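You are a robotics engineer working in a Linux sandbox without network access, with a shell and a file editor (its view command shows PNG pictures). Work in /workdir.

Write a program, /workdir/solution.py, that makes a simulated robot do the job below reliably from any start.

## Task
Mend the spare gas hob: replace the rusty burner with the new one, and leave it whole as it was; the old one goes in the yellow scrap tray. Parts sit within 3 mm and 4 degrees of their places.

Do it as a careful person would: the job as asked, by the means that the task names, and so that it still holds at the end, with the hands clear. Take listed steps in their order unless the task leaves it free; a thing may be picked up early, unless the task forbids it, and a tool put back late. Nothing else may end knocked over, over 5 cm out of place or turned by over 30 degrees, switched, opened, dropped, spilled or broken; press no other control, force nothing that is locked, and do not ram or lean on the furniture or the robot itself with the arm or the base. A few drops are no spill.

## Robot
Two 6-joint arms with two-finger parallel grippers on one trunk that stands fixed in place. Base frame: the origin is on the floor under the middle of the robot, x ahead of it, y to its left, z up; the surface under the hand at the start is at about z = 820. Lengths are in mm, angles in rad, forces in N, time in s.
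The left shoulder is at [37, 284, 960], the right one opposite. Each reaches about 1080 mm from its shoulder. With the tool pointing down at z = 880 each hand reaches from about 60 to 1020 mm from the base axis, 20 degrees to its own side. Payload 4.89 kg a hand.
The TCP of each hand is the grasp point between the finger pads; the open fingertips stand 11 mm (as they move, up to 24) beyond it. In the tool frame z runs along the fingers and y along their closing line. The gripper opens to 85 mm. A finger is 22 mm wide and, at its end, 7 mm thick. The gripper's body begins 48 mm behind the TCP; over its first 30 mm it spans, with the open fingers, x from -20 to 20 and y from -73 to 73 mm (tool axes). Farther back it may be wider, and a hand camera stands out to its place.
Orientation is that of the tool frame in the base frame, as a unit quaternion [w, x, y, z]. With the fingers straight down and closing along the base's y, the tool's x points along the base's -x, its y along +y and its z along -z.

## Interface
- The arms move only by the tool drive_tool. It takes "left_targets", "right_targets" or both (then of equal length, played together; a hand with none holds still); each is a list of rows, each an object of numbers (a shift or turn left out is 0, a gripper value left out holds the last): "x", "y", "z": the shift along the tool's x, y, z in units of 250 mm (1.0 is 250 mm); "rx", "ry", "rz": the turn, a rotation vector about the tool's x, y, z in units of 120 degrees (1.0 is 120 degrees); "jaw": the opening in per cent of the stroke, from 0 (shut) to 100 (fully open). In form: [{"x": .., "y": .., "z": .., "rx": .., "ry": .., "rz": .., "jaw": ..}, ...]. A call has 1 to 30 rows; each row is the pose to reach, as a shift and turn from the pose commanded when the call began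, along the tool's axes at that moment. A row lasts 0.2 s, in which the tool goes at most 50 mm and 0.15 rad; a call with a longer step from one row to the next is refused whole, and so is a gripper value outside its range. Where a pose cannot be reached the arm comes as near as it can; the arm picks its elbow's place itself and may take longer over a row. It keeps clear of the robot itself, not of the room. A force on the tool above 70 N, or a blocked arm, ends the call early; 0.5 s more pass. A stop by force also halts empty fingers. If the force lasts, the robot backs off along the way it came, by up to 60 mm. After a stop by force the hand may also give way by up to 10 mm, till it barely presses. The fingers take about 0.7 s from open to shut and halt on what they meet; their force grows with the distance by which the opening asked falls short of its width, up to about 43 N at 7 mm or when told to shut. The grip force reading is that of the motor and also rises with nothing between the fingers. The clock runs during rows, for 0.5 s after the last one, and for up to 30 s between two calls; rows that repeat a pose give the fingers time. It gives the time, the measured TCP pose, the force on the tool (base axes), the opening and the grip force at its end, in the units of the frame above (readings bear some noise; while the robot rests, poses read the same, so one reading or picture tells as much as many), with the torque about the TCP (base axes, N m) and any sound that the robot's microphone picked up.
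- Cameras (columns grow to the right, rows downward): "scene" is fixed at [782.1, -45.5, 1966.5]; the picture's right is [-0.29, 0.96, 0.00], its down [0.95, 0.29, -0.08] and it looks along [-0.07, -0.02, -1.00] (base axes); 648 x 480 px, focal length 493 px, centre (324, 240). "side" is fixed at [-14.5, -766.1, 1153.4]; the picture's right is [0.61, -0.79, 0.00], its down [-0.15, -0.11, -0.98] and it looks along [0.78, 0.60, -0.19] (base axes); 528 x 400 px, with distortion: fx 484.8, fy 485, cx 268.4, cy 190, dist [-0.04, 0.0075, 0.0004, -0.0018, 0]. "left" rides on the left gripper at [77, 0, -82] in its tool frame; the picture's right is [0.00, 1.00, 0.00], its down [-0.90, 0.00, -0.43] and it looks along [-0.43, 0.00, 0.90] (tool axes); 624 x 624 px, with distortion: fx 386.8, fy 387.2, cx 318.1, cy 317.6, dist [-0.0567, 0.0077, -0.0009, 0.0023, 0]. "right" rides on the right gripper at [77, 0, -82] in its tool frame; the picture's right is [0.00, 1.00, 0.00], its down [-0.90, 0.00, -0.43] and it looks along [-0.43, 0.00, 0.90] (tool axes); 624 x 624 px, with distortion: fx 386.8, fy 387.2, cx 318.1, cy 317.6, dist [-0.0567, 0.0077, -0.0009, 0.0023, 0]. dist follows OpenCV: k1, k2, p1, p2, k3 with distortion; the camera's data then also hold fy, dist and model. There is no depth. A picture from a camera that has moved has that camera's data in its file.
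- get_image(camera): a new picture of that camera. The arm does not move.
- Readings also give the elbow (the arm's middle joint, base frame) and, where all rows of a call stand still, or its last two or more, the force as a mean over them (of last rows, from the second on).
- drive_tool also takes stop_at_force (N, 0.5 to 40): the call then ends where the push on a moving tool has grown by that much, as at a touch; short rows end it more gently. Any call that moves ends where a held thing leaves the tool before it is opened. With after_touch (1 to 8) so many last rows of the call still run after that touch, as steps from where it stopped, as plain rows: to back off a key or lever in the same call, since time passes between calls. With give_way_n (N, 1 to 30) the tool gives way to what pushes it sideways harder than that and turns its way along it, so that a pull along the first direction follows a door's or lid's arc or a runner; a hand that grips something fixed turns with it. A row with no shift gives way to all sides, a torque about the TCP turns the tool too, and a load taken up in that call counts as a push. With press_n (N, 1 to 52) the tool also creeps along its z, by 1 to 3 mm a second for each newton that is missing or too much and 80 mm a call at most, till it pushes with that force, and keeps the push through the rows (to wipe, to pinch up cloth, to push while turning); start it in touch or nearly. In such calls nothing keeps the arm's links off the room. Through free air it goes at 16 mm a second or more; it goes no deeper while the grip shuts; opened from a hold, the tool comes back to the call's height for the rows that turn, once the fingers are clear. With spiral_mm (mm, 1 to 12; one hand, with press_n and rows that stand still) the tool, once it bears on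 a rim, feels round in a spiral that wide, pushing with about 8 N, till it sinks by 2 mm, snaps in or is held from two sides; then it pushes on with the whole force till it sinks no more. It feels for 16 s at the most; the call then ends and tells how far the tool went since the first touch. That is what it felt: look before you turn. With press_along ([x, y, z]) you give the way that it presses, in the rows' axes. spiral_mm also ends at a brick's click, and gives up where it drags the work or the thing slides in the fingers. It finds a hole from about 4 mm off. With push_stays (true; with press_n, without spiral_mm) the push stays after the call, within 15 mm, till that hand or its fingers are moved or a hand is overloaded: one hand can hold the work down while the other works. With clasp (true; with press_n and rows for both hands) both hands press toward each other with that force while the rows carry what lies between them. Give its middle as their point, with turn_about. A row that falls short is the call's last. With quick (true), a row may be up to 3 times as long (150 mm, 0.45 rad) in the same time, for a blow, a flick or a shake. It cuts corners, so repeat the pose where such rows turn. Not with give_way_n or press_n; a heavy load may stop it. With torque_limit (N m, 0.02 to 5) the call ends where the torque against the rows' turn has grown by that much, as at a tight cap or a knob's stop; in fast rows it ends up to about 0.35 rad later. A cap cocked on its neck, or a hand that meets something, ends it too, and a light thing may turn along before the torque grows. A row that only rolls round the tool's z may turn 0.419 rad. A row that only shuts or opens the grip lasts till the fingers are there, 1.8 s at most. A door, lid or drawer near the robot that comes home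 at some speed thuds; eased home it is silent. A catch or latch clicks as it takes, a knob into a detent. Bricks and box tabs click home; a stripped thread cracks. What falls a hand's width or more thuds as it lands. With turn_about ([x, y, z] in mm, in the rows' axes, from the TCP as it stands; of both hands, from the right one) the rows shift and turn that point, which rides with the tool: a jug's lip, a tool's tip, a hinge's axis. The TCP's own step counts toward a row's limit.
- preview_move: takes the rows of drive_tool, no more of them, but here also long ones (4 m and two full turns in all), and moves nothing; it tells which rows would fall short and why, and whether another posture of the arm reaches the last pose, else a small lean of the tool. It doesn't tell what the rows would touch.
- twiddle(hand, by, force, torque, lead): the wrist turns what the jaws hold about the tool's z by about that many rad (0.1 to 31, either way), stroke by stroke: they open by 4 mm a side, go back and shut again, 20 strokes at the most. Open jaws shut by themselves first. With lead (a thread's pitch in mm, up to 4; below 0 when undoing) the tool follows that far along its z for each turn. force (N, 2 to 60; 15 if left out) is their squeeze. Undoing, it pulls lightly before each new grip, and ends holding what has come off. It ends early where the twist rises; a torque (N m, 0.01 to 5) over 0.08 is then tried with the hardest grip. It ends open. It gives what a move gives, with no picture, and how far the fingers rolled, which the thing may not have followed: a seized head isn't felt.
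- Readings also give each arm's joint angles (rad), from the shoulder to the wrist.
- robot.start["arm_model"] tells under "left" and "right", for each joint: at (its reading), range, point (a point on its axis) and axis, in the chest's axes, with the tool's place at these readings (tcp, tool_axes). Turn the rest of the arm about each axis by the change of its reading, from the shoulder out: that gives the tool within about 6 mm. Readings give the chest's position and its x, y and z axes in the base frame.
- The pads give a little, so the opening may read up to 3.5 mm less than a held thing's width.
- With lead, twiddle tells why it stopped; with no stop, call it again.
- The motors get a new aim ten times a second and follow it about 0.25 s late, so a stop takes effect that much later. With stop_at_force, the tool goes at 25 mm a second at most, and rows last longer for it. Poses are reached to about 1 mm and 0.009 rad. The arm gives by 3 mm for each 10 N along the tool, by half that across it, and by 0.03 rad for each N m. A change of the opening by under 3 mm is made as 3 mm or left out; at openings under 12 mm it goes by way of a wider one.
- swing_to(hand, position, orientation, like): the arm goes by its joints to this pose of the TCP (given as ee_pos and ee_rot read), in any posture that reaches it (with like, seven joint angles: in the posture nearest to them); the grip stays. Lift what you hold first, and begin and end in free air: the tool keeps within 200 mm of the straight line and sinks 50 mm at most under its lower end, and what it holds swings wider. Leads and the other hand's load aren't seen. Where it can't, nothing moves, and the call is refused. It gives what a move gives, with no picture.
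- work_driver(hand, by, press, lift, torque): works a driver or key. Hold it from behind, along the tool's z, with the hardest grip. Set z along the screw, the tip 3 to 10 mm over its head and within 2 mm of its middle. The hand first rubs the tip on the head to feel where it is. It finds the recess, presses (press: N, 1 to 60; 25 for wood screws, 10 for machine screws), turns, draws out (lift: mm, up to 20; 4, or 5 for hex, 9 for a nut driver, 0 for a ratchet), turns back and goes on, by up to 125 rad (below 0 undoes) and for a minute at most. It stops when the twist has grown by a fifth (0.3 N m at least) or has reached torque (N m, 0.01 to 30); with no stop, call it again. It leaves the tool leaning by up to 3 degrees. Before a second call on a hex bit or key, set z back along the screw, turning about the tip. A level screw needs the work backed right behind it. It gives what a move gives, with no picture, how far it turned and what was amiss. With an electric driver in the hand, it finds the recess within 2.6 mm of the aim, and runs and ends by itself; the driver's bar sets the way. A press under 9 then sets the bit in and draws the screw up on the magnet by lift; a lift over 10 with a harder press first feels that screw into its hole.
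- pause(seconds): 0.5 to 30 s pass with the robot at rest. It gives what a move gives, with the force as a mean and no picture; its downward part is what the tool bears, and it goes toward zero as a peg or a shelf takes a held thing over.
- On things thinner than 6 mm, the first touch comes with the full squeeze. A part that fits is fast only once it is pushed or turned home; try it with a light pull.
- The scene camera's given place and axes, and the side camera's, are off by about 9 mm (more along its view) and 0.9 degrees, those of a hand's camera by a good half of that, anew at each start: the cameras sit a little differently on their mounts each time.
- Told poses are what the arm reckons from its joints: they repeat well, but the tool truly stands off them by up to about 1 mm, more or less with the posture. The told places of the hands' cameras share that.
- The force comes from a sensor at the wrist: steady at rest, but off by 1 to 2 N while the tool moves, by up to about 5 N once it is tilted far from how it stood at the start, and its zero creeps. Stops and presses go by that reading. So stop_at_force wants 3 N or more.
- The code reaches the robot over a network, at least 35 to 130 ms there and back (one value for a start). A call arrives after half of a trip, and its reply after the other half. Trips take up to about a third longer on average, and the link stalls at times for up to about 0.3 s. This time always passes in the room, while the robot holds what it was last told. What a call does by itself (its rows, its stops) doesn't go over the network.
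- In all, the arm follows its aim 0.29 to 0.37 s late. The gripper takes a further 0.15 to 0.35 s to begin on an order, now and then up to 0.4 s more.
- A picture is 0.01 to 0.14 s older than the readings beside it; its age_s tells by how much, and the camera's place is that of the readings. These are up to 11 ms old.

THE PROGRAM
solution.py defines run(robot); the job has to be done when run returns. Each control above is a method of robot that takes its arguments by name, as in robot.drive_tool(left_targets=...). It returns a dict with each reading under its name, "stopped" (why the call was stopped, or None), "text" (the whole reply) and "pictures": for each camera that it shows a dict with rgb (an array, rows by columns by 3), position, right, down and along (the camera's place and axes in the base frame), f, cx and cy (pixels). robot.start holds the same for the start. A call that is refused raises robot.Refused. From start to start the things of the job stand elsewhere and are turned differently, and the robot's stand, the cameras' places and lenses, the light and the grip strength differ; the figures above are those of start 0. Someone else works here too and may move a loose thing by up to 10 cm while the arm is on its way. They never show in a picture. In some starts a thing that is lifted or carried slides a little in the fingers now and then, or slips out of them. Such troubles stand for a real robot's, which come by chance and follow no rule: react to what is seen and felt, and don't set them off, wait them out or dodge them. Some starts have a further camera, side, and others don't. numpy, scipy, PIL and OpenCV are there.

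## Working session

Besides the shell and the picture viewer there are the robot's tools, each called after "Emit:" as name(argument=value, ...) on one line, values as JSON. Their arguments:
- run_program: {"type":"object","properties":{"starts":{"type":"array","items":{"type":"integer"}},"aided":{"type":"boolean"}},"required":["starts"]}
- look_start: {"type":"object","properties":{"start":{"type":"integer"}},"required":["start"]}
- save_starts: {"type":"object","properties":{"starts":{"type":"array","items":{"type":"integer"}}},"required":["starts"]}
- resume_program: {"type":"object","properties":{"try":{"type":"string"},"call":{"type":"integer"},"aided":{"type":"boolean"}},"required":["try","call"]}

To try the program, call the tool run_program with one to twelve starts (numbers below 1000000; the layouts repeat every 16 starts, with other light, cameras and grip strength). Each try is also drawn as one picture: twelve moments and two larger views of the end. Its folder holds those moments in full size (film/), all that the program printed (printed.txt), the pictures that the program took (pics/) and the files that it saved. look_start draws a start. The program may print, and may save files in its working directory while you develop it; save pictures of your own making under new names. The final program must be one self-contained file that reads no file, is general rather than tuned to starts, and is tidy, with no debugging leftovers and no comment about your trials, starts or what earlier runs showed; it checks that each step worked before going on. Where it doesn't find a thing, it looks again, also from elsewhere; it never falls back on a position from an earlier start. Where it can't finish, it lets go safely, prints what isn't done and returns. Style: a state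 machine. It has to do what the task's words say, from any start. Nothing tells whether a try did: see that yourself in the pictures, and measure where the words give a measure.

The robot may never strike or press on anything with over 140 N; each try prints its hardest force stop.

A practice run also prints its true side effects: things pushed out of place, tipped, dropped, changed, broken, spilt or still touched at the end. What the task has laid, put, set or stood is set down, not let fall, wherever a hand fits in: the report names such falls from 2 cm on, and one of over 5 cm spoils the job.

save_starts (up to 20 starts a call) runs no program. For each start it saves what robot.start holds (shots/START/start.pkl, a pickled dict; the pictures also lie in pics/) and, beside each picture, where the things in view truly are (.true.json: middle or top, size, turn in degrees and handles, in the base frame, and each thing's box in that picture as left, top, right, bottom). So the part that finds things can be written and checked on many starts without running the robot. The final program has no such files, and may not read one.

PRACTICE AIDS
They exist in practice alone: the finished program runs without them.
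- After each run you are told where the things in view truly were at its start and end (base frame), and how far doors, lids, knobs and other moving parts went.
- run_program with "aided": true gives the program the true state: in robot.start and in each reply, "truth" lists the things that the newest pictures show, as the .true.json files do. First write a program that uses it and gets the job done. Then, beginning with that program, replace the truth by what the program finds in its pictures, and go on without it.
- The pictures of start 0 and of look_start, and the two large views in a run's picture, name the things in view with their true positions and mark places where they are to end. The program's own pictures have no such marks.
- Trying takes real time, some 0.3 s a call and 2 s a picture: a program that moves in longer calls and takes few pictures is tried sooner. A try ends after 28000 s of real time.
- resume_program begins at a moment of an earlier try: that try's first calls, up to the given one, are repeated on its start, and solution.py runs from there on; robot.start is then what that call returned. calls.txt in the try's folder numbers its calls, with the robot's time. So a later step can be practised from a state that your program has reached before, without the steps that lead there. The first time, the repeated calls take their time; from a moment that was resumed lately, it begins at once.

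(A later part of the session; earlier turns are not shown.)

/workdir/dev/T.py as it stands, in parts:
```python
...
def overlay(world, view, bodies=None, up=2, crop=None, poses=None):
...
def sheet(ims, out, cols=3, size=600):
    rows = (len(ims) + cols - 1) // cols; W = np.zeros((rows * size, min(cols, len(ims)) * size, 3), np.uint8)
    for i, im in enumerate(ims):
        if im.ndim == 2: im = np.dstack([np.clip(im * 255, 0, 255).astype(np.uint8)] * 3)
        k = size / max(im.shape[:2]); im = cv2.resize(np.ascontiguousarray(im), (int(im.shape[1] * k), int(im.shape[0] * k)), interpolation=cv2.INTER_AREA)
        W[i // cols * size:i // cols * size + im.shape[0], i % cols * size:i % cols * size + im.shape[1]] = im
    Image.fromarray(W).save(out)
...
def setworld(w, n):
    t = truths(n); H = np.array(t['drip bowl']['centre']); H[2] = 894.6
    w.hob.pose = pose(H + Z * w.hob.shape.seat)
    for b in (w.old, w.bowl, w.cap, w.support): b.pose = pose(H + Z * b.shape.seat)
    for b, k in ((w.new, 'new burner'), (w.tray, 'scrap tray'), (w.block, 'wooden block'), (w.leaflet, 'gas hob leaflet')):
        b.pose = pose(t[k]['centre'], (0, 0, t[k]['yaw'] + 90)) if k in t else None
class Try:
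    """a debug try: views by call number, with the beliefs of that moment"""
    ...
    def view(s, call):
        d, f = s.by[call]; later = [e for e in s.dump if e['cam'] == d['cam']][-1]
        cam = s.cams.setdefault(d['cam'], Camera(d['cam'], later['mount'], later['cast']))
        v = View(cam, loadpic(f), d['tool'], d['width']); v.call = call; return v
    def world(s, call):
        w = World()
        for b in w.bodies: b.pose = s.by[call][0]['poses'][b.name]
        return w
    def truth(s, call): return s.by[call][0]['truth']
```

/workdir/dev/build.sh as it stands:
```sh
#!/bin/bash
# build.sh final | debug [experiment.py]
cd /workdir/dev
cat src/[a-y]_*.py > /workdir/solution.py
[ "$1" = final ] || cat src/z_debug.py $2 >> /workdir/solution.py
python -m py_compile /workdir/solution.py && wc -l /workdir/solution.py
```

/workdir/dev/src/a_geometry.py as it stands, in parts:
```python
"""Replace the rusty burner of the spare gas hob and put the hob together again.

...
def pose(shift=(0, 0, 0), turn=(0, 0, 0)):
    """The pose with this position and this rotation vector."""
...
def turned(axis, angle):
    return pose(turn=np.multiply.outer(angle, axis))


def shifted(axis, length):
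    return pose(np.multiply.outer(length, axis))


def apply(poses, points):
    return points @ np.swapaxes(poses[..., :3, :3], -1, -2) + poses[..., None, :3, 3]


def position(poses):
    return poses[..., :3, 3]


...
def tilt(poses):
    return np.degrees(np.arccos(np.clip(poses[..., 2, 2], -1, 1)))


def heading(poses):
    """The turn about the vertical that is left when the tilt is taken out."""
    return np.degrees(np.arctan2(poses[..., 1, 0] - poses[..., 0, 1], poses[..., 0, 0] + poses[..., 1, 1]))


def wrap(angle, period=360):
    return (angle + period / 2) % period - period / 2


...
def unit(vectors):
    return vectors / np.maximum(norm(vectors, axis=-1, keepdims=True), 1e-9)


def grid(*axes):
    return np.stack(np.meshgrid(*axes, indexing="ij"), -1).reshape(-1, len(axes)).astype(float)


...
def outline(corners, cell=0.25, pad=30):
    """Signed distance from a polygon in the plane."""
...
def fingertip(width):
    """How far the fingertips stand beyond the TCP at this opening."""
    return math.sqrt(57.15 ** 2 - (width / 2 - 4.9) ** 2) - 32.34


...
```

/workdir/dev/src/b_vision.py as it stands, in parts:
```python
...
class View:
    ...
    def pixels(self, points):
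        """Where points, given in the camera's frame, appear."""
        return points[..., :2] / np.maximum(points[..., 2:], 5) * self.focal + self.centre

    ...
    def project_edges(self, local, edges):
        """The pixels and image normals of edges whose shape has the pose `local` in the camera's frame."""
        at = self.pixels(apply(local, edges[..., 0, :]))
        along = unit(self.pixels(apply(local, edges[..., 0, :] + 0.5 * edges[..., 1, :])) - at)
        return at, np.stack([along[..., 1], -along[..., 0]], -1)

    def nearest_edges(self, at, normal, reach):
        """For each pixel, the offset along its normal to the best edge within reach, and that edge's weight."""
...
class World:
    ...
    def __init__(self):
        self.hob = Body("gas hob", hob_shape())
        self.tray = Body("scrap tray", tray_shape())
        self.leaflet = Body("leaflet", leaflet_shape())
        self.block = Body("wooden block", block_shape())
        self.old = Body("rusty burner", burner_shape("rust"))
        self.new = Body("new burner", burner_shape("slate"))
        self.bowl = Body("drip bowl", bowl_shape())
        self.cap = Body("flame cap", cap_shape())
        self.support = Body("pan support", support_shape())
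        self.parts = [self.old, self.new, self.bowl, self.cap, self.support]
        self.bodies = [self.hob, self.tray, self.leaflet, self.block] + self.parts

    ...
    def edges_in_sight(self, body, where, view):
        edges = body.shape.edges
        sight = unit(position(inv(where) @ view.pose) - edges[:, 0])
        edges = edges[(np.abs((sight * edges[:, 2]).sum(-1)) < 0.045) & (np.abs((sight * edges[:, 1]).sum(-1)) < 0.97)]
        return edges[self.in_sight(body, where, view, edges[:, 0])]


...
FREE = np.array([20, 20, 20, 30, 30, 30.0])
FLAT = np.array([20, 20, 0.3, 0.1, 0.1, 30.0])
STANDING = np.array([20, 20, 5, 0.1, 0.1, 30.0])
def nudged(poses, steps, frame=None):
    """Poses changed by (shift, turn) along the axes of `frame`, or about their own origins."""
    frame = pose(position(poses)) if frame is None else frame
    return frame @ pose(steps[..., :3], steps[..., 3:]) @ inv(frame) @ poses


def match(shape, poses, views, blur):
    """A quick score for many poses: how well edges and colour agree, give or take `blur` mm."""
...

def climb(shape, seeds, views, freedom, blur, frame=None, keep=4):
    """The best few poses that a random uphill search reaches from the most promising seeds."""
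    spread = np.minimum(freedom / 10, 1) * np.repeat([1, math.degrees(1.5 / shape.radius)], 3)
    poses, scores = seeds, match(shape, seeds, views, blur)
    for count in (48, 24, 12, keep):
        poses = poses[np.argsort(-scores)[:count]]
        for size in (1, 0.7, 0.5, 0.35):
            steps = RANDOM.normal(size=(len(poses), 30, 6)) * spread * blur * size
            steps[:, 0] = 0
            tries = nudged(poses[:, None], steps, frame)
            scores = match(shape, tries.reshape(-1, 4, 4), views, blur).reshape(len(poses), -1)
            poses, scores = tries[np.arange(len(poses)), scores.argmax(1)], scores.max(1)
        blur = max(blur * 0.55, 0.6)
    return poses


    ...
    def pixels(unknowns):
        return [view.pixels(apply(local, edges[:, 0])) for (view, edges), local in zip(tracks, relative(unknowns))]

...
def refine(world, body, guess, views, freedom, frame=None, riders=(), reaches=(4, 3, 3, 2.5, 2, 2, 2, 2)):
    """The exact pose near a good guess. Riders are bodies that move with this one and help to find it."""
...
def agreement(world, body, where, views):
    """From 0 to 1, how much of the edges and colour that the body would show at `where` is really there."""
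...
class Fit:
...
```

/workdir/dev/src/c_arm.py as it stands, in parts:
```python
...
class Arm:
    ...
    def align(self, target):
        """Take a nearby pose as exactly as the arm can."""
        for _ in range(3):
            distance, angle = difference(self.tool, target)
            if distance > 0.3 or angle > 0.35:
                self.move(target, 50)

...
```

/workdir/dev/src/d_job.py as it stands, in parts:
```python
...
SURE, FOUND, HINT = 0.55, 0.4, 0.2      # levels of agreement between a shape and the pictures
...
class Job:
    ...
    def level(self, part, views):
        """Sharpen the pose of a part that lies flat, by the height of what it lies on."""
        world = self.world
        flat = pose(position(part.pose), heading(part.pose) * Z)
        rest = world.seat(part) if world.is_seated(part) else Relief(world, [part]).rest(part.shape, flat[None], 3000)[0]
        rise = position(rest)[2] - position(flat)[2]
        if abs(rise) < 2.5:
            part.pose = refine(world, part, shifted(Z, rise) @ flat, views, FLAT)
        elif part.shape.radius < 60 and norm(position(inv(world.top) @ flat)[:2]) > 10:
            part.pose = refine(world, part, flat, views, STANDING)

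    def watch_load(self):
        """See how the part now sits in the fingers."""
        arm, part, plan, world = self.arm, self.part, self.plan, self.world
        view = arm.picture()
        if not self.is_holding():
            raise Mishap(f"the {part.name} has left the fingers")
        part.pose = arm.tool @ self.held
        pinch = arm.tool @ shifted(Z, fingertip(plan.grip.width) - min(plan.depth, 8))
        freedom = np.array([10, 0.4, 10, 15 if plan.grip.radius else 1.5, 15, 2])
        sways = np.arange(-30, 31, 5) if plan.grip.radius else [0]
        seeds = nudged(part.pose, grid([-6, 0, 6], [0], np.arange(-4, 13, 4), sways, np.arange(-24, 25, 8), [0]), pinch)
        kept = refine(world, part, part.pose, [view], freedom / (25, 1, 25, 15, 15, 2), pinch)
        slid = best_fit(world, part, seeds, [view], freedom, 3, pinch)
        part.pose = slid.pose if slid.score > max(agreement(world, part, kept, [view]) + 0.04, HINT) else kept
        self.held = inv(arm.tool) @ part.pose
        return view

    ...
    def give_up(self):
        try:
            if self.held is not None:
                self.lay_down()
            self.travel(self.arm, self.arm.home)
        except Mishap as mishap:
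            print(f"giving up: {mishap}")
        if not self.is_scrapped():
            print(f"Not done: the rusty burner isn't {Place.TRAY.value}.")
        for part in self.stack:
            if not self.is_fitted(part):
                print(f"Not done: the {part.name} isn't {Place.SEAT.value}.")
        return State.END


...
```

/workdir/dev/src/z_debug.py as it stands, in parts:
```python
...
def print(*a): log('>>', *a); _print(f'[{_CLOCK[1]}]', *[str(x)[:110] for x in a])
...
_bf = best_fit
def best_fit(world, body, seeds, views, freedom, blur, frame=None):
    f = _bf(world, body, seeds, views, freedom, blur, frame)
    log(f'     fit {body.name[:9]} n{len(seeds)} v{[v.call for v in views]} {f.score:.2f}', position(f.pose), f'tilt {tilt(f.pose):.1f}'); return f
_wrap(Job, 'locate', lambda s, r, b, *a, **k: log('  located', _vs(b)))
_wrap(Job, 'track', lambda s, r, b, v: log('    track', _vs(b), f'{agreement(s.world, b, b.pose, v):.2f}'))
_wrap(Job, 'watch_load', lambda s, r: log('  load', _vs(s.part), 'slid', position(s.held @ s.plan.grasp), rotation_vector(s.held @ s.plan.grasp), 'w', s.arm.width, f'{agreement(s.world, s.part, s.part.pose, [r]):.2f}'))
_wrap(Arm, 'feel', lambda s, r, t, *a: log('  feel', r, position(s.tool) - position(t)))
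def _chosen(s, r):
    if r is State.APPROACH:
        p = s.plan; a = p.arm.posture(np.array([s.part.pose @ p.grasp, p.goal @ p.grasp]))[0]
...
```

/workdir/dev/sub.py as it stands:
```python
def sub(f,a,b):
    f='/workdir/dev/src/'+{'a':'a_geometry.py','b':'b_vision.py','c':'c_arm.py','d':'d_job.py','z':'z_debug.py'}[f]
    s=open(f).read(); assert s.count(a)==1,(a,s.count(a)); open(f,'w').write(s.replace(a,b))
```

View /tmp/m.png

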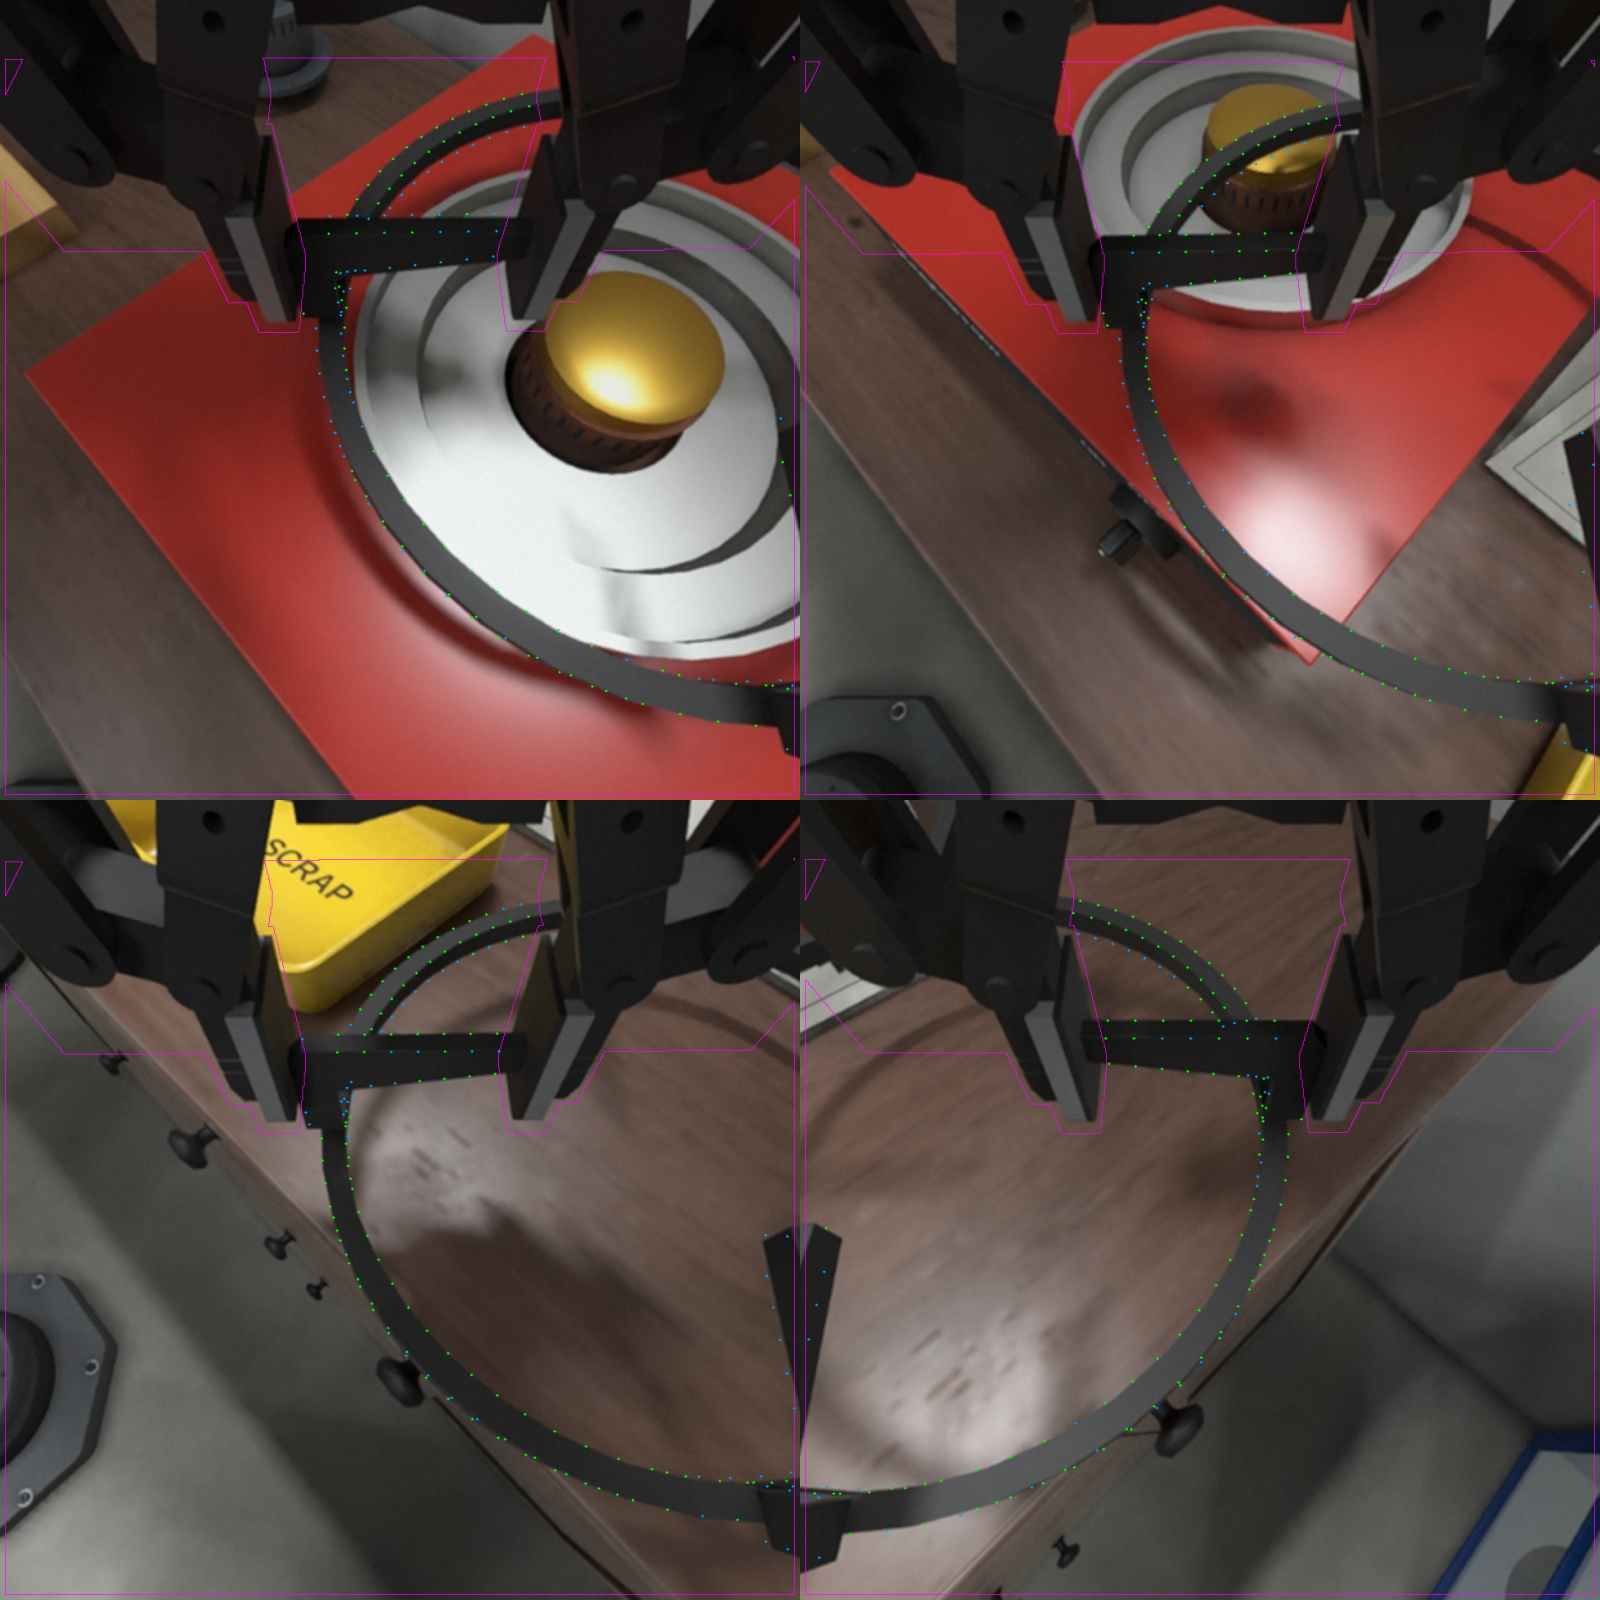

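```bash
cd /workdir/dev; cat > t5.py <<'EOF'
from T import *
t=Try('012'); ims=[]
print(sorted(t.by))
def gam(v):
    v2=np.clip((v.rgb/255.)**0.55*300,0,255).astype(np.uint8); return v2
for c in (360,80,83):
    v=t.view(c); w=t.world(c)
    tr=t.truth(c)['pan support']
    P=pose(np.array(tr['centre'],float),(0,0,tr['yaw']+90))
    w.support.pose=P
    f=refine(w,w.support,P,[v],FREE/10); print(position(f),tilt(f),agreement(w,w.support,f,[v]))
    v.tensor; v.hues; v.rgb=gam(v)
    if c==360:
        im=overlay(w,v,[w.support],poses=[f],up=4); ims+= [im[250:1150,900:1800]]
    else:
        im=overlay(w,v,[w.support],poses=[f],up=4,crop=(position(f),112)); ims+=[im]
sheet(ims,'/tmp/m.png',3,900) 
EOF
python t5.py
```

```text
[4, 7, 10, 13, 16, 19, 23, 26, 29, 33, 36, 40, 43, 47, 56, 59, 62, 65, 68, 71, 81, 84, 87, 98, 104, 107, 110, 113, 117, 125, 128, 138, 141, 145, 159, 162, 165, 168, 172, 183, 186, 196, 199, 202, 205, 208, 219, 222, 225, 228, 238, 241, 246, 249, 253, 264, 267, 270, 273, 282, 285, 288, 299, 302, 311, 314, 319, 330, 333, 343, 346, 349, 360, 363, 366, 369, 372, 375, 385, 388, 392, 395, 398, 401, 404]
[ 664.85 -558.53  880.74] 0.8270327647800875 0.5410318305583547Traceback (most recent call last):
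  File "/workdir/dev/t5.py", line 7, in <module>
    v=t.view(c); w=t.world(c)
  File "/workdir/dev/T.py", line 59, in view
    d, f = s.by[call]; later = [e for e in s.dump if e['cam'] == d['cam']][-1]
           ~~~~^^^^^^
KeyError: 80
```

```bash
cd /workdir/dev; sed -i 's/(360,80,83)/(360,81,349)/; s/^print(sorted(t.by))//' t5.py; python t5.py
```

```text
[ 664.85 -558.53  880.74] 0.8270327647800875 0.5410318305583547
[ 664.87 -559.64  840.85] 0.3421337970673322 0.6727208815962741
[ 664.63 -559.09  840.49] 0.5896407015760375 0.5354672695043837
```

View /tmp/m.png

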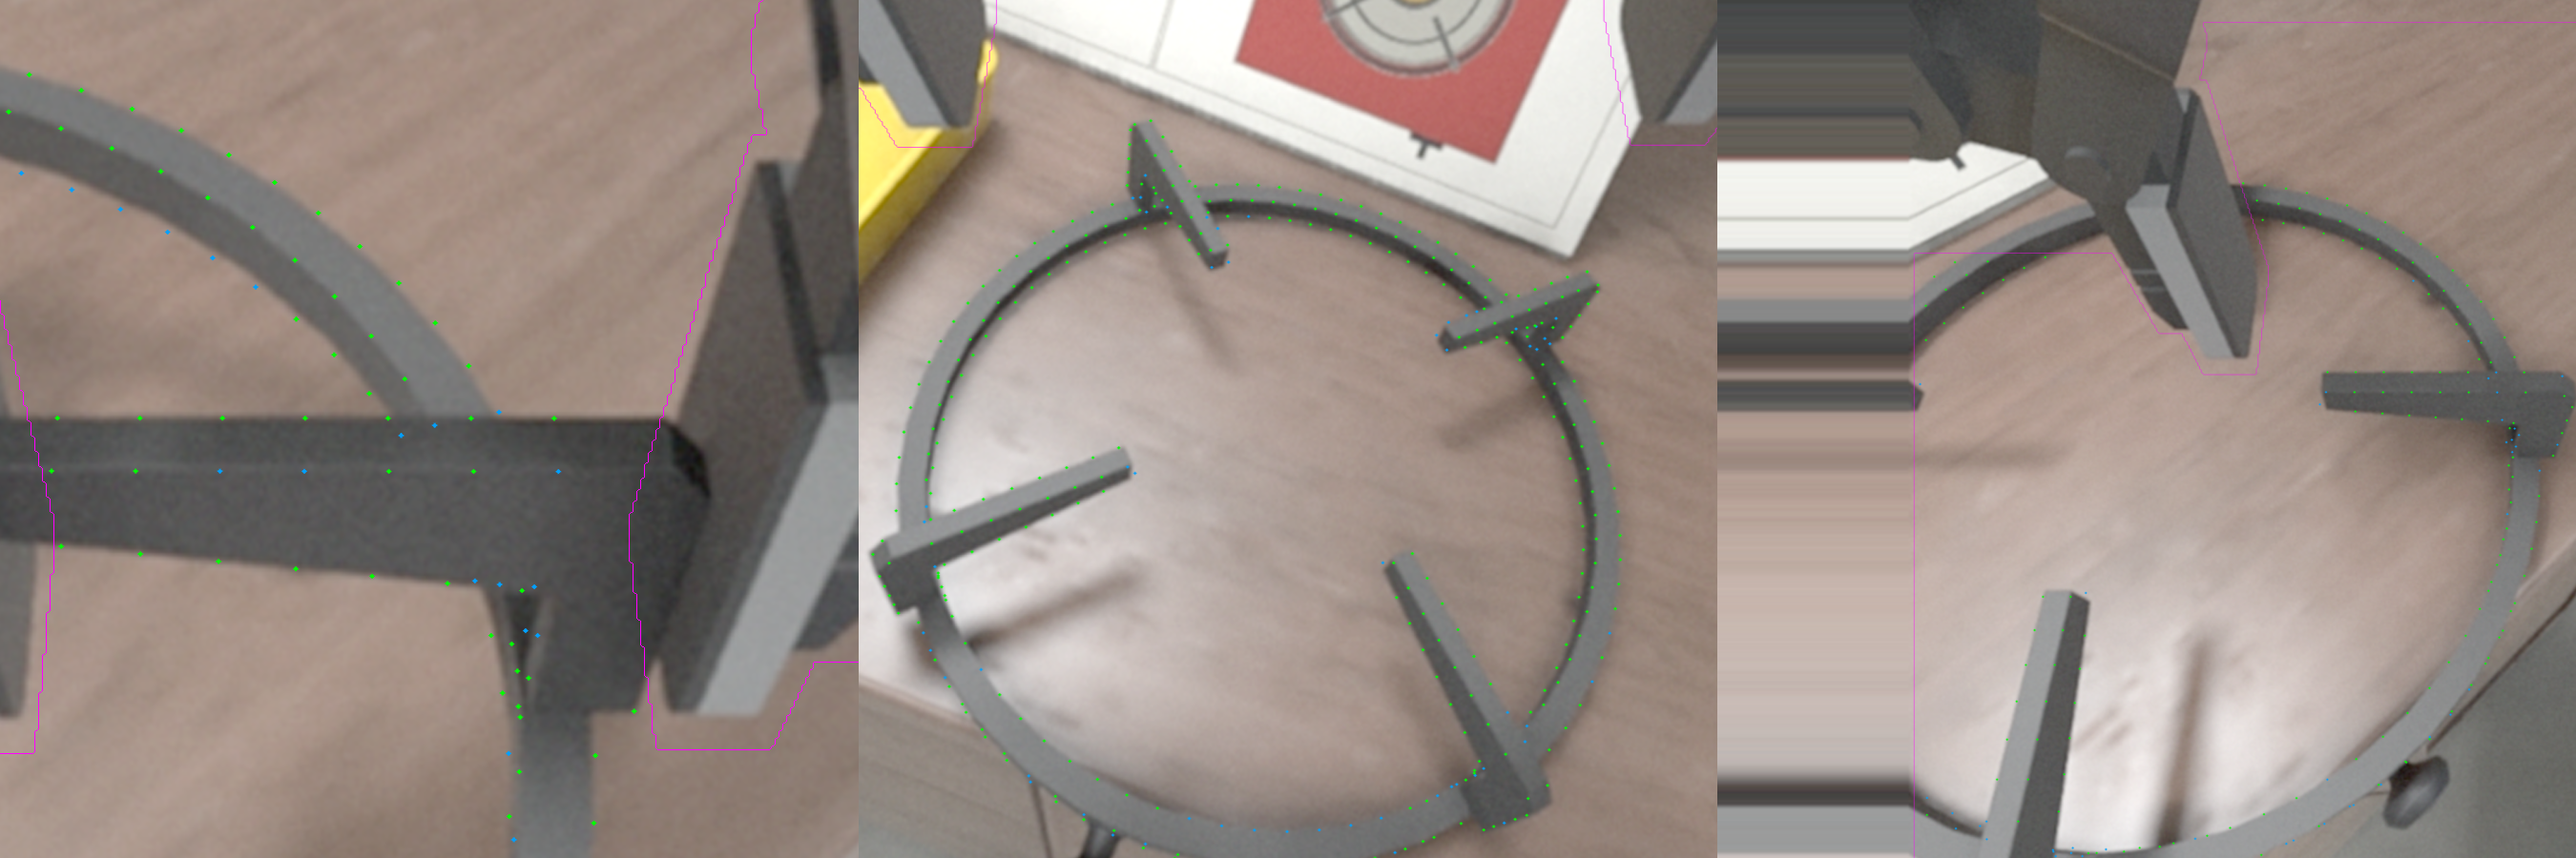

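```bash
cd /workdir/dev; cat > shapefit.py <<'EOF'
from T import *
from collections import defaultdict
TN={'rusty burner':'old','new burner':'new','drip bowl':'bowl','flame cap':'cap','pan support':'support','spare gas hob':'hob','gas hob':'hob','scrap tray':'tray'}
def samples(names):
    out=defaultdict(list)
    for name in names:
        t=Try(name); calls=sorted(t.by)
        for c in calls:
            d=t.by[c][0]
            if d['cam']=='scene': continue
            v=t.view(c); w=t.world(c)
            for k,tr in d['truth'].items():
                if k in TN and k not in('gas hob',):
                    b=getattr(w,TN[k]); b.pose=pose(np.array(tr['centre'],float),(0,0,tr['yaw']+90))
                    if k=='spare gas hob': pass
            for k,tr in d['truth'].items():
                if k in TN and (tr.get('tilt') or 0)<3:
                    b=getattr(w,TN[k])
                    if b.pose is None or norm(position(b.pose)-position(v.pose))>330: continue
                    f=refine(w,b,b.pose,[v],np.array([1,1,.5,1,1,1.]))
                    e=w.edges_in_sight(b,f,v)
                    if len(e)>40 and agreement(w,b,f,[v])>.3: out[TN[k]].append((v,f,e,b.shape))
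    return out
S=samples(sys.argv[1:])
for k,L in S.items():
    acc=defaultdict(list)
    for v,f,e,shape in L:
        local=inv(v.pose)@f; at,n=v.project_edges(local,e); o,wt=v.nearest_edges(at,n,3.5)
        p=e[:,0]; r=np.hypot(p[:,0],p[:,1]); rad=unit(p*(1,1,0)); tan=e[:,1]
        for i in range(len(e)):
            z=p[i,2]+shape.seat
            if abs(tan[i,2])<1e-3 and abs(tan[i]@rad[i])<1e-3 and k!='tray' and not (k=='hob' and r[i]>100): key=('circle',round(r[i],1),round(z,1)); a,b=rad[i],Z
            elif norm(e[i,2])>.5: key=('wall',round(r[i],1)); a,b=rad[i],Z
            elif k=='support':
                ax=unit(np.sign(p[i])*(1,1,0)); side=unit(p[i]*(1,1,0)-ax*(p[i]@ax)); t2=(round(tan[i]@ax,1),round(tan[i,2],1))
                key=('prong',t2); a=side; b=unit(np.cross(tan[i],np.cross(Z,ax)))
                key=key+((round(b@ax,1),round(b[2],1)),)
            else: a=unit(np.cross(tan[i],Z)); a*=np.sign(a@rad[i]); b=Z; key=('side',round(a[0]),round(a[1]))
            J=[(v.pixels(apply(local,(p[i]+.1*d)[None]))[0]-at[i])@n[i]/.1 for d in (a,b)]
            acc[key].append((*J,o[i],wt[i]))
    print(k,len(L))
    for key,rows in sorted(acc.items(),key=str):
        A=np.array(rows); x=np.zeros(2)
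        for it in range(20):
            w_=A[:,3]/(1+((A[:,2]-A[:,:2]@x)/.7)**2)
            x=np.linalg.solve((A[:,:2].T*w_)@A[:,:2]+np.eye(2)*.5,(A[:,:2].T*w_)@A[:,2])
        print('  ',key,len(A),'d',x.round(2),'meanw %.2f inl %.2f'%(A[:,3].mean(),((abs(A[:,2]-A[:,:2]@x)<.8)&(A[:,3]>.3)).mean()))
EOF
python shapefit.py 012 2>&1 | sed 's/np.float64//g'
```

```text
bowl 51
   ('circle', (33.0), (-9.0)) 990 d [-0.41  0.1 ] meanw 0.97 inl 0.93
   ('circle', (62.6), (-9.0)) 2153 d [ 0.33 -0.02] meanw 0.90 inl 0.88
   ('circle', (65.3), (3.0)) 2533 d [-0.09 -0.21] meanw 0.87 inl 0.89
   ('circle', (82.2), (13.0)) 2986 d [ 0.03 -0.24] meanw 0.81 inl 0.84
   ('circle', (82.2), (3.0)) 2297 d [ 0.12 -0.08] meanw 0.89 inl 0.82
   ('circle', (86.0), (0.0)) 768 d [-0.13 -0.15] meanw 0.86 inl 0.61
   ('circle', (86.0), (13.0)) 3096 d [0.03 0.05] meanw 0.96 inl 0.97
cap 44
   ('circle', (27.0), (14.3)) 1235 d [-0.16 -0.36] meanw 0.85 inl 0.68
   ('circle', (27.0), (22.0)) 2667 d [0.02 0.02] meanw 0.93 inl 0.94
   ('wall', (27.0)) 489 d [-0.01  0.  ] meanw 0.86 inl 0.81
support 31
   ('circle', (89.2), (0.0)) 690 d [0.17 1.23] meanw 0.87 inl 0.63
   ('circle', (89.2), (8.0)) 1532 d [-0.03  0.11] meanw 0.90 inl 0.69
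   ('circle', (96.0), (0.0)) 453 d [-0.18 -0.41] meanw 0.90 inl 0.82
   ('circle', (96.0), (8.0)) 1777 d [-0.06  0.06] meanw 0.89 inl 0.85
   ('prong', ((-1.0), (0.1)), ((-0.1), (-1.0))) 651 d [-0.11  0.37] meanw 0.80 inl 0.78
   ('prong', ((0.0), (-1.0)), ((1.0), (0.0))) 386 d [-0.26  0.72] meanw 0.84 inl 0.83
   ('prong', ((0.0), (1.0)), ((-1.0), (0.0))) 497 d [-0.62 -0.49] meanw 0.62 inl 0.28
   ('prong', ((0.7), (-0.7)), ((0.7), (0.7))) 125 d [0.01 0.55] meanw 0.69 inl 0.77
   ('prong', ((1.0), (0.0)), ((0.0), (1.0))) 1329 d [-0.03 -0.01] meanw 0.81 inl 0.81
hob 41
   ('circle', (12.3), (-25.0)) 24 d [ 0.13 -1.98] meanw 0.86 inl 0.88
   ('circle', (19.5), (-25.0)) 31 d [-0.25  0.27] meanw 0.99 inl 1.00
   ('circle', (70.0), (0.0)) 491 d [ 0.02 -0.  ] meanw 0.92 inl 0.81
   ('side', -1, 0) 856 d [-0.   -0.01] meanw 0.78 inl 0.77
   ('side', 0, -1) 1034 d [-0.    0.01] meanw 0.93 inl 0.93
   ('side', 0, 1) 819 d [-0.02  0.05] meanw 0.94 inl 0.98
   ('side', 1, 0) 990 d [ 0.25 -0.23] meanw 0.90 inl 0.86
old 29
   ('circle', (20.0), (14.2)) 978 d [-0.34 -1.1 ] meanw 0.84 inl 0.72
   ('circle', (29.0), (14.2)) 1428 d [-0.02  0.07] meanw 0.89 inl 0.88
   ('circle', (40.0), (-21.0)) 645 d [ 0.02 -0.2 ] meanw 0.87 inl 0.81
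   ('circle', (40.0), (-25.0)) 414 d [-0.04  0.16] meanw 0.88 inl 0.60
   ('wall', (29.0)) 1061 d [-0.12 -0.  ] meanw 0.78 inl 0.68
new 25
   ('circle', (20.0), (14.2)) 577 d [ 0.08 -0.26] meanw 0.88 inl 0.55
   ('circle', (29.0), (14.2)) 1152 d [0.01 0.16] meanw 0.79 inl 0.72
   ('circle', (40.0), (-21.0)) 507 d [0.1  0.01] meanw 0.82 inl 0.87
   ('circle', (40.0), (-25.0)) 305 d [0.05 3.2 ] meanw 0.86 inl 0.75
   ('wall', (29.0)) 1146 d [-0.01  0.  ] meanw 0.75 inl 0.64
tray 12
   ('side', -1, 0) 326 d [-0.01 -0.03] meanw 0.98 inl 0.98
   ('side', 0, -1) 223 d [-0.01 -0.07] meanw 0.98 inl 0.99
   ('side', 0, 1) 258 d [-0.01 -0.07] meanw 0.97 inl 0.99
   ('side', 1, 0) 265 d [-0.04  0.07] meanw 0.98 inl 0.99
```

```bash
cd /workdir/dev; python - <<'EOF'
from sub import sub
sub('a','''    ring = [(89.2, 0), (96, 0), (96, 8), (89.2, 8)]
    prong = [(89, 8), (89, 27.5), (44, 34), (44, 41), (95, 41), (99, 37), (99, 8)]
    side = outline(prong)
''','''    ring = [(89.3, 1.2), (95.9, 0), (96, 8), (89.2, 8)]
    prong = [(89, 27.2), (44, 33.6), (44, 41), (95.6, 41), (99.5, 37.2), (99.5, 8), (89, 8)]
    side = outline(prong)
''')
sub('a',"for r, z in prong], step=6) for y in (-2.5, 2.5)])","for r, z in prong[:-1]], step=4) for y in (-2.4, 2.4)])")
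sub('a',"((11.3, -43), (40, -25), (40, -21), (29, 14.2), (20, 14.2))]","((11.3, -43), (40, -25), (40, -21), (29, 14.2), (19.9, 13.7))]")
EOF
cat > t5.py <<'EOF'
from T import *
t=Try('012')
v0=t.view(56); w=t.world(56); held0=inv(v0.tool)@(shifted(Z,0)@w.support.pose)
held0=inv(t.view(56).tool)@t.world(59).support.pose
for c in (56,59,62,65,68,71):
    v=t.view(c); part=w.support; part.pose=v.tool@held0; tr=t.truth(c)['pan support']
    pinch = v.tool @ shifted(Z, fingertip(55) - 8)
    freedom = np.array([10, 0.4, 10, 15, 15, 2])
    out=[]
    for dz in (0,3,6,9):
        f=refine(w,part,nudged(part.pose,np.array([0,0,dz,0,0,0.]),pinch),[v],freedom/(3,1,3,3,3,1),pinch,reaches=(7,5,4,3,2.5,2,2,2))
        out.append(f'{position(f)-tr["centre"]} {tilt(f):.1f} {agreement(w,part,f,[v]):.2f}')
    seeds = nudged(part.pose, grid([-6, 0, 6], [0], np.arange(-4, 13, 4), np.arange(-30, 31, 5), np.arange(-24, 25, 8), [0]), pinch)
    f = best_fit(w, part, seeds, [v], freedom, 3, pinch)
    print(c,tr['tilt'],out,position(f.pose)-tr['centre'],round(f.score,2))
EOF
python t5.py
```

```text
56 1 ['[ 1.02 -1.12 -0.04] 1.1 0.42', '[ 0.93 -1.02  0.11] 1.4 0.41', '[ 0.88 -0.45 -2.7 ] 3.3 0.24', '[ 0.63 -1.11 -5.09] 4.9 0.16'] [  6.07   9.28 -39.07] 0.12
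59 1 ['[ 0.19 -0.85  5.51] 2.6 0.30', '[ 0.94 -0.91  0.55] 1.2 0.54', '[ 0.92 -0.87  0.23] 1.1 0.51', '[ 0.91 -0.54 -3.62] 2.7 0.25'] [ 0.66 -1.06  0.5 ] 0.34
62 1 ['[ 0.7  -0.31  5.14] 1.5 0.26', '[ 1.34 -0.4  -0.36] 0.8 0.52', '[ 1.33 -0.37 -0.45] 0.8 0.52', '[ 1.27  0.04 -4.9 ] 2.3 0.25'] [ 1.34 -0.28 -0.24] 0.51
65 1 ['[ 0.25 -0.55  5.21] 0.3 0.30', '[ 0.69 -0.71 -0.06] 0.8 0.54', '[ 0.69 -0.68 -0.04] 0.8 0.54', '[ 0.57 -0.25 -3.46] 2.6 0.26'] [  4.87   7.93 -34.45] 0.14
68 3 ['[ 0.62 -0.46  4.87] 0.8 0.31', '[ 0.9  -0.42 -0.4 ] 2.1 0.54', '[ 0.9  -0.42 -0.39] 2.1 0.54', '[ 0.68 -0.14 -4.54] 2.8 0.23'] [ 0.86 -0.31 -0.17] 0.54
71 3 ['[-0.06 -0.17  4.89] 0.5 0.36', '[ 0.38 -0.13 -0.97] 2.5 0.66', '[ 0.38 -0.12 -0.96] 2.4 0.66', '[ 0.3   0.26 -4.65] 2.8 0.33'] [ 0.37 -0.02 -0.86] 0.66
```

```bash
cd /workdir/dev; python - <<'EOF'
from sub import sub
sub('b','''def best_fit(world, body, seeds, views, freedom, blur, frame=None):
    """The best fit that grows from the seeds. Of the turns that look alike, it has the one last believed."""
    fits = [refine(world, body, guess, views, freedom, frame) for guess in climb(body.shape, seeds, views, freedom, blur, frame)]
    best = max(Fit(agreement(world, body, fit, views), fit) for fit in fits)
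    if body.pose is not None:
        twist, period = heading(inv(body.pose) @ best.pose), body.shape.period
        best.pose = best.pose @ turned(Z, (wrap(twist, period) if period else 0) - twist)
    return best
''','''def best_of(world, body, guesses, views, freedom, **options):
    """The best fit near any of the guesses. Of the turns that look alike, it has the one last believed."""
    fits = [refine(world, body, guess, views, freedom, **options) for guess in guesses]
    best = max(Fit(agreement(world, body, fit, views), fit) for fit in fits)
    if body.pose is not None:
        twist, period = heading(inv(body.pose) @ best.pose), body.shape.period
        best.pose = best.pose @ turned(Z, (wrap(twist, period) if period else 0) - twist)
    return best


def best_fit(world, body, seeds, views, freedom, blur):
    """The best fit that grows from seeds of which one is right to within about `blur` mm."""
    return best_of(world, body, climb(body.shape, seeds, views, freedom, blur), views, freedom)
''')
sub('b','def climb(shape, seeds, views, freedom, blur, frame=None, keep=4):','def climb(shape, seeds, views, freedom, blur):')
sub('b','(48, 24, 12, keep)','(48, 24, 12, 4)')
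sub('b','tries = nudged(poses[:, None], steps, frame)','tries = nudged(poses[:, None], steps)')
sub('d','''        freedom = np.array([10, 0.4, 10, 15 if plan.grip.radius else 1.5, 15, 2])
        sways = np.arange(-30, 31, 5) if plan.grip.radius else [0]
        seeds = nudged(part.pose, grid([-6, 0, 6], [0], np.arange(-4, 13, 4), sways, np.arange(-24, 25, 8), [0]), pinch)
        kept = refine(world, part, part.pose, [view], freedom / (25, 1, 25, 15, 15, 2), pinch)
        slid = best_fit(world, part, seeds, [view], freedom, 3, pinch)
        part.pose = slid.pose if slid.score > max(agreement(world, part, kept, [view]) + 0.04, HINT) else kept
''','''        freedom = np.array([3, 0.4, 3, 5, 5, 3] if plan.grip.radius else [3, 0.4, 3, 0.5, 3, 0.5])
        sways = np.arange(-33, 34, 3)
        seeds = nudged(part.pose, grid(np.arange(-6, 7, 3), [0], np.arange(-3, 10, 3), sways if plan.grip.radius else [0],
                                       sways, [0]), pinch)
        guesses = [*nudged(part.pose, grid([0], [0], [0, 3, 6, 9], [0], [0], [0]), pinch),
                   *seeds[np.argsort(-match(part.shape, seeds, [view], 1.5))[:5]]]
        kept = best_of(world, part, [part.pose], [view], freedom / (8, 1, 8, 5, 5, 3), frame=pinch)
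        slid = best_of(world, part, guesses, [view], freedom, frame=pinch, reaches=(7, 5, 4, 3, 2.5, 2, 2, 2))
        part.pose = (slid if slid.score > max(kept.score + 0.04, HINT) else kept).pose
''')
sub('d','part.pose = refine(world, part, shifted(Z, rise) @ flat, views, FLAT)','part.pose = best_of(world, part, [shifted(Z, rise) @ flat], views, FLAT).pose')
sub('d','part.pose = refine(world, part, flat, views, STANDING)','part.pose = best_of(world, part, [flat], views, STANDING).pose')
sub('c','if distance > 0.3 or angle > 0.35:','if distance > 0.55 or angle > 0.4:')
sub('z','''def best_fit(world, body, seeds, views, freedom, blur, frame=None):
    f = _bf(world, body, seeds, views, freedom, blur, frame)''','''def best_fit(world, body, seeds, views, freedom, blur):
    f = _bf(world, body, seeds, views, freedom, blur)''')
EOF
./build.sh debug
```

```text
1609 /workdir/solution.py
```

Emit:
run_program(starts=[6,2,7,12], aided=true)

```text
start 6: the program ran to its end; ended at 627 s after 386 calls; force stops 0; side effects: none; picture: runs/015_start6/film.png
truly, at the start (base frame, mm): new burner middle [868.0, 185.0, 848.0], turned -127.0 degrees; drip bowl middle [801.0, -50.0, 895.0], turned -90.0 degrees; flame cap middle [801.0, -50.0, 911.0], turned -90.0 degrees; pan support middle [801.0, -50.0, 915.0], turned -90.0 degrees; rusty burner middle [801.0, -50.0, 880.0], turned -90.0 degrees; yellow scrap tray top [691.0, -360.0, 824.0], turned -90.0 degrees; wooden block middle [676.0, 260.0, 832.0], turned -90.0 degrees; spare hob knob middle [652.0, -120.0, 860.0], turned to 0.0 degrees (shut 0.0, open 90.0); spare gas hob middle [801.0, -50.0, 857.0], turned -90.0 degrees; scrap tray middle [691.0, -360.0, 835.0], turned -90.0 degrees
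truly, at the end (base frame, mm): new burner middle [778.0, -20.0, 880.0], turned -99.0 degrees; drip bowl middle [779.0, -20.0, 895.0], turned -137.0 degrees; flame cap middle [777.0, -19.0, 911.0], turned -94.0 degrees; pan support middle [778.0, -20.0, 915.0], turned -91.0 degrees; rusty burner middle [691.0, -360.0, 852.0], turned -86.0 degrees; yellow scrap tray top [691.0, -360.0, 824.0], turned -90.0 degrees; scrap tray middle [691.0, -360.0, 835.0], turned -90.0 degrees; wooden block middle [676.0, 260.0, 832.0], turned -90.0 degrees
truly, parts that move: spare hob knob turns from 0 (shut) to 90 (open) degrees: 0 at the start, 0 to 0 on the way, 0 at the end; top left dish cupboard drawer slides from 0 (shut) to 308 (open) mm: 0 at the start, 0 to 0 on the way, 0 at the end; top right dish cupboard drawer slides from 0 (shut) to 308 (open) mm: 0 at the start, 0 to 0 on the way, 0 at the end; right dish cupboard door turns from 0 (shut) to 108 (open) degrees: 0 at the start, 0 to 0 on the way, 0 at the end
[245] carry: stopped in row 12 (left hand): the held thing left the tool; the commanded pose is now the measured one
[386] The hob is whole again with the new burner, and the rusty one is in the scrap tray.
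moves 10 cpu 61

start 2: the program ran to its end; ended at 554 s after 327 calls; force stops 0; side effects: none; picture: runs/015_start2/film.png
truly, at the start (base frame, mm): new burner middle [741.0, 52.0, 848.0], turned 89.0 degrees; drip bowl middle [901.0, -150.0, 895.0], turned -90.0 degrees; flame cap middle [901.0, -150.0, 911.0], turned -90.0 degrees; pan support middle [901.0, -150.0, 915.0], turned -90.0 degrees; rusty burner middle [901.0, -150.0, 880.0], turned -90.0 degrees; yellow scrap tray top [791.0, -460.0, 824.0], turned -90.0 degrees; spare hob knob middle [752.0, -220.0, 860.0], turned to 0.0 degrees (shut 0.0, open 90.0); scrap tray middle [791.0, -460.0, 835.0], turned -90.0 degrees; wooden block middle [776.0, 160.0, 832.0], turned -90.0 degrees
truly, at the end (base frame, mm): new burner middle [902.0, -150.0, 880.0], turned 44.0 degrees; drip bowl middle [901.0, -150.0, 895.0], turned -91.0 degrees; flame cap middle [901.0, -150.0, 911.0], turned -90.0 degrees; pan support middle [901.0, -150.0, 915.0], turned 0.0 degrees; rusty burner middle [790.0, -460.0, 852.0], turned -120.0 degrees; yellow scrap tray top [791.0, -460.0, 824.0], turned -90.0 degrees
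truly, parts that move: spare hob knob turns from 0 (shut) to 90 (open) degrees: 0 at the start, 0 to 0 on the way, 0 at the end; top left dish cupboard drawer slides from 0 (shut) to 308 (open) mm: 0 at the start, 0 to 0 on the way, 0 at the end; top right dish cupboard drawer slides from 0 (shut) to 308 (open) mm: 0 at the start, 0 to 0 on the way, 0 at the end; right dish cupboard door turns from 0 (shut) to 108 (open) degrees: 0 at the start, 0 to 0 on the way, 0 at the end
[327] The hob is whole again with the new burner, and the rusty one is in the scrap tray.
moves 8 cpu 46

start 7: the program ran to its end; ended at 572 s after 356 calls; force stops 0; side effects: none; picture: runs/015_start7/film.png
truly, at the start (base frame, mm): new burner middle [736.0, 168.0, 854.0], turned -94.0 degrees; drip bowl middle [801.0, -50.0, 895.0], turned -90.0 degrees; flame cap middle [801.0, -50.0, 911.0], turned -90.0 degrees; pan support middle [801.0, -50.0, 915.0], turned -90.0 degrees; rusty burner middle [801.0, -50.0, 880.0], turned -90.0 degrees; yellow scrap tray top [691.0, -360.0, 824.0], turned -90.0 degrees; scrap tray middle [691.0, -360.0, 835.0], turned -90.0 degrees; spare hob knob middle [652.0, -120.0, 860.0], turned to 0.0 degrees (shut 0.0, open 90.0); gas hob leaflet middle [883.0, -435.0, 953.0], turned -88.0 degrees
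truly, at the end (base frame, mm): new burner middle [801.0, -50.0, 880.0], turned -96.0 degrees; drip bowl middle [800.0, -49.0, 895.0], turned -71.0 degrees; flame cap middle [801.0, -50.0, 911.0], turned -38.0 degrees; pan support middle [801.0, -50.0, 915.0], turned -90.0 degrees; rusty burner middle [690.0, -361.0, 852.0], turned -106.0 degrees; yellow scrap tray top [691.0, -360.0, 824.0], turned -90.0 degrees; scrap tray middle [691.0, -360.0, 835.0], turned -90.0 degrees; spare hob knob middle [652.0, -120.0, 860.0], turned to 0.0 degrees (shut 0.0, open 90.0)
truly, parts that move: spare hob knob turns from 0 (shut) to 90 (open) degrees: 0 at the start, 0 to 0 on the way, 0 at the end; top left dish cupboard drawer slides from 0 (shut) to 308 (open) mm: 0 at the start, 0 to 0 on the way, 0 at the end; top right dish cupboard drawer slides from 0 (shut) to 308 (open) mm: 0 at the start, 0 to 0 on the way, 0 at the end; right dish cupboard door turns from 0 (shut) to 108 (open) degrees: 0 at the start, 0 to 0 on the way, 0 at the end
[97] carry: stopped in row 5 (right hand): the held thing left the tool; the commanded pose is now the measured one
[356] The hob is whole again with the new burner, and the rusty one is in the scrap tray.
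moves 9 cpu 45

start 12: the program ran to its end; ended at 538 s after 322 calls; force stops 0; side effects: none; picture: runs/015_start12/film.png
truly, at the start (base frame, mm): new burner middle [921.0, 82.0, 848.0], turned -104.0 degrees; drip bowl middle [801.0, -150.0, 895.0], turned -90.0 degrees; flame cap middle [801.0, -150.0, 911.0], turned -90.0 degrees; pan support middle [801.0, -150.0, 915.0], turned -90.0 degrees; rusty burner middle [801.0, -150.0, 880.0], turned -90.0 degrees; yellow scrap tray top [691.0, -460.0, 824.0], turned -90.0 degrees; wooden block middle [676.0, 160.0, 832.0], turned -90.0 degrees; spare hob knob middle [652.0, -220.0, 860.0], turned to 0.0 degrees (shut 0.0, open 90.0); scrap tray middle [691.0, -460.0, 835.0], turned -90.0 degrees; spare gas hob middle [801.0, -150.0, 857.0], turned -90.0 degrees
truly, at the end (base frame, mm): new burner middle [801.0, -150.0, 880.0], turned -121.0 degrees; drip bowl middle [801.0, -150.0, 895.0], turned -42.0 degrees; flame cap middle [801.0, -150.0, 911.0], turned -90.0 degrees; pan support middle [801.0, -150.0, 915.0], turned -89.0 degrees; rusty burner middle [691.0, -460.0, 852.0], turned -90.0 degrees; yellow scrap tray top [691.0, -460.0, 824.0], turned -90.0 degrees; spare hob knob middle [652.0, -220.0, 860.0], turned to 0.0 degrees (shut 0.0, open 90.0); scrap tray middle [691.0, -460.0, 835.0], turned -90.0 degrees
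truly, parts that move: spare hob knob turns from 0 (shut) to 90 (open) degrees: 0 at the start, 0 to 0 on the way, 0 at the end; top left dish cupboard drawer slides from 0 (shut) to 308 (open) mm: 0 at the start, 0 to 0 on the way, 0 at the end; top right dish cupboard drawer slides from 0 (shut) to 308 (open) mm: 0 at the start, 0 to 0 on the way, 0 at the end; right dish cupboard door turns from 0 (shut) to 108 (open) degrees: 0 at the start, 0 to 0 on the way, 0 at the end
[322] The hob is whole again with the new burner, and the rusty one is in the scrap tray.
moves 8 cpu 53
```

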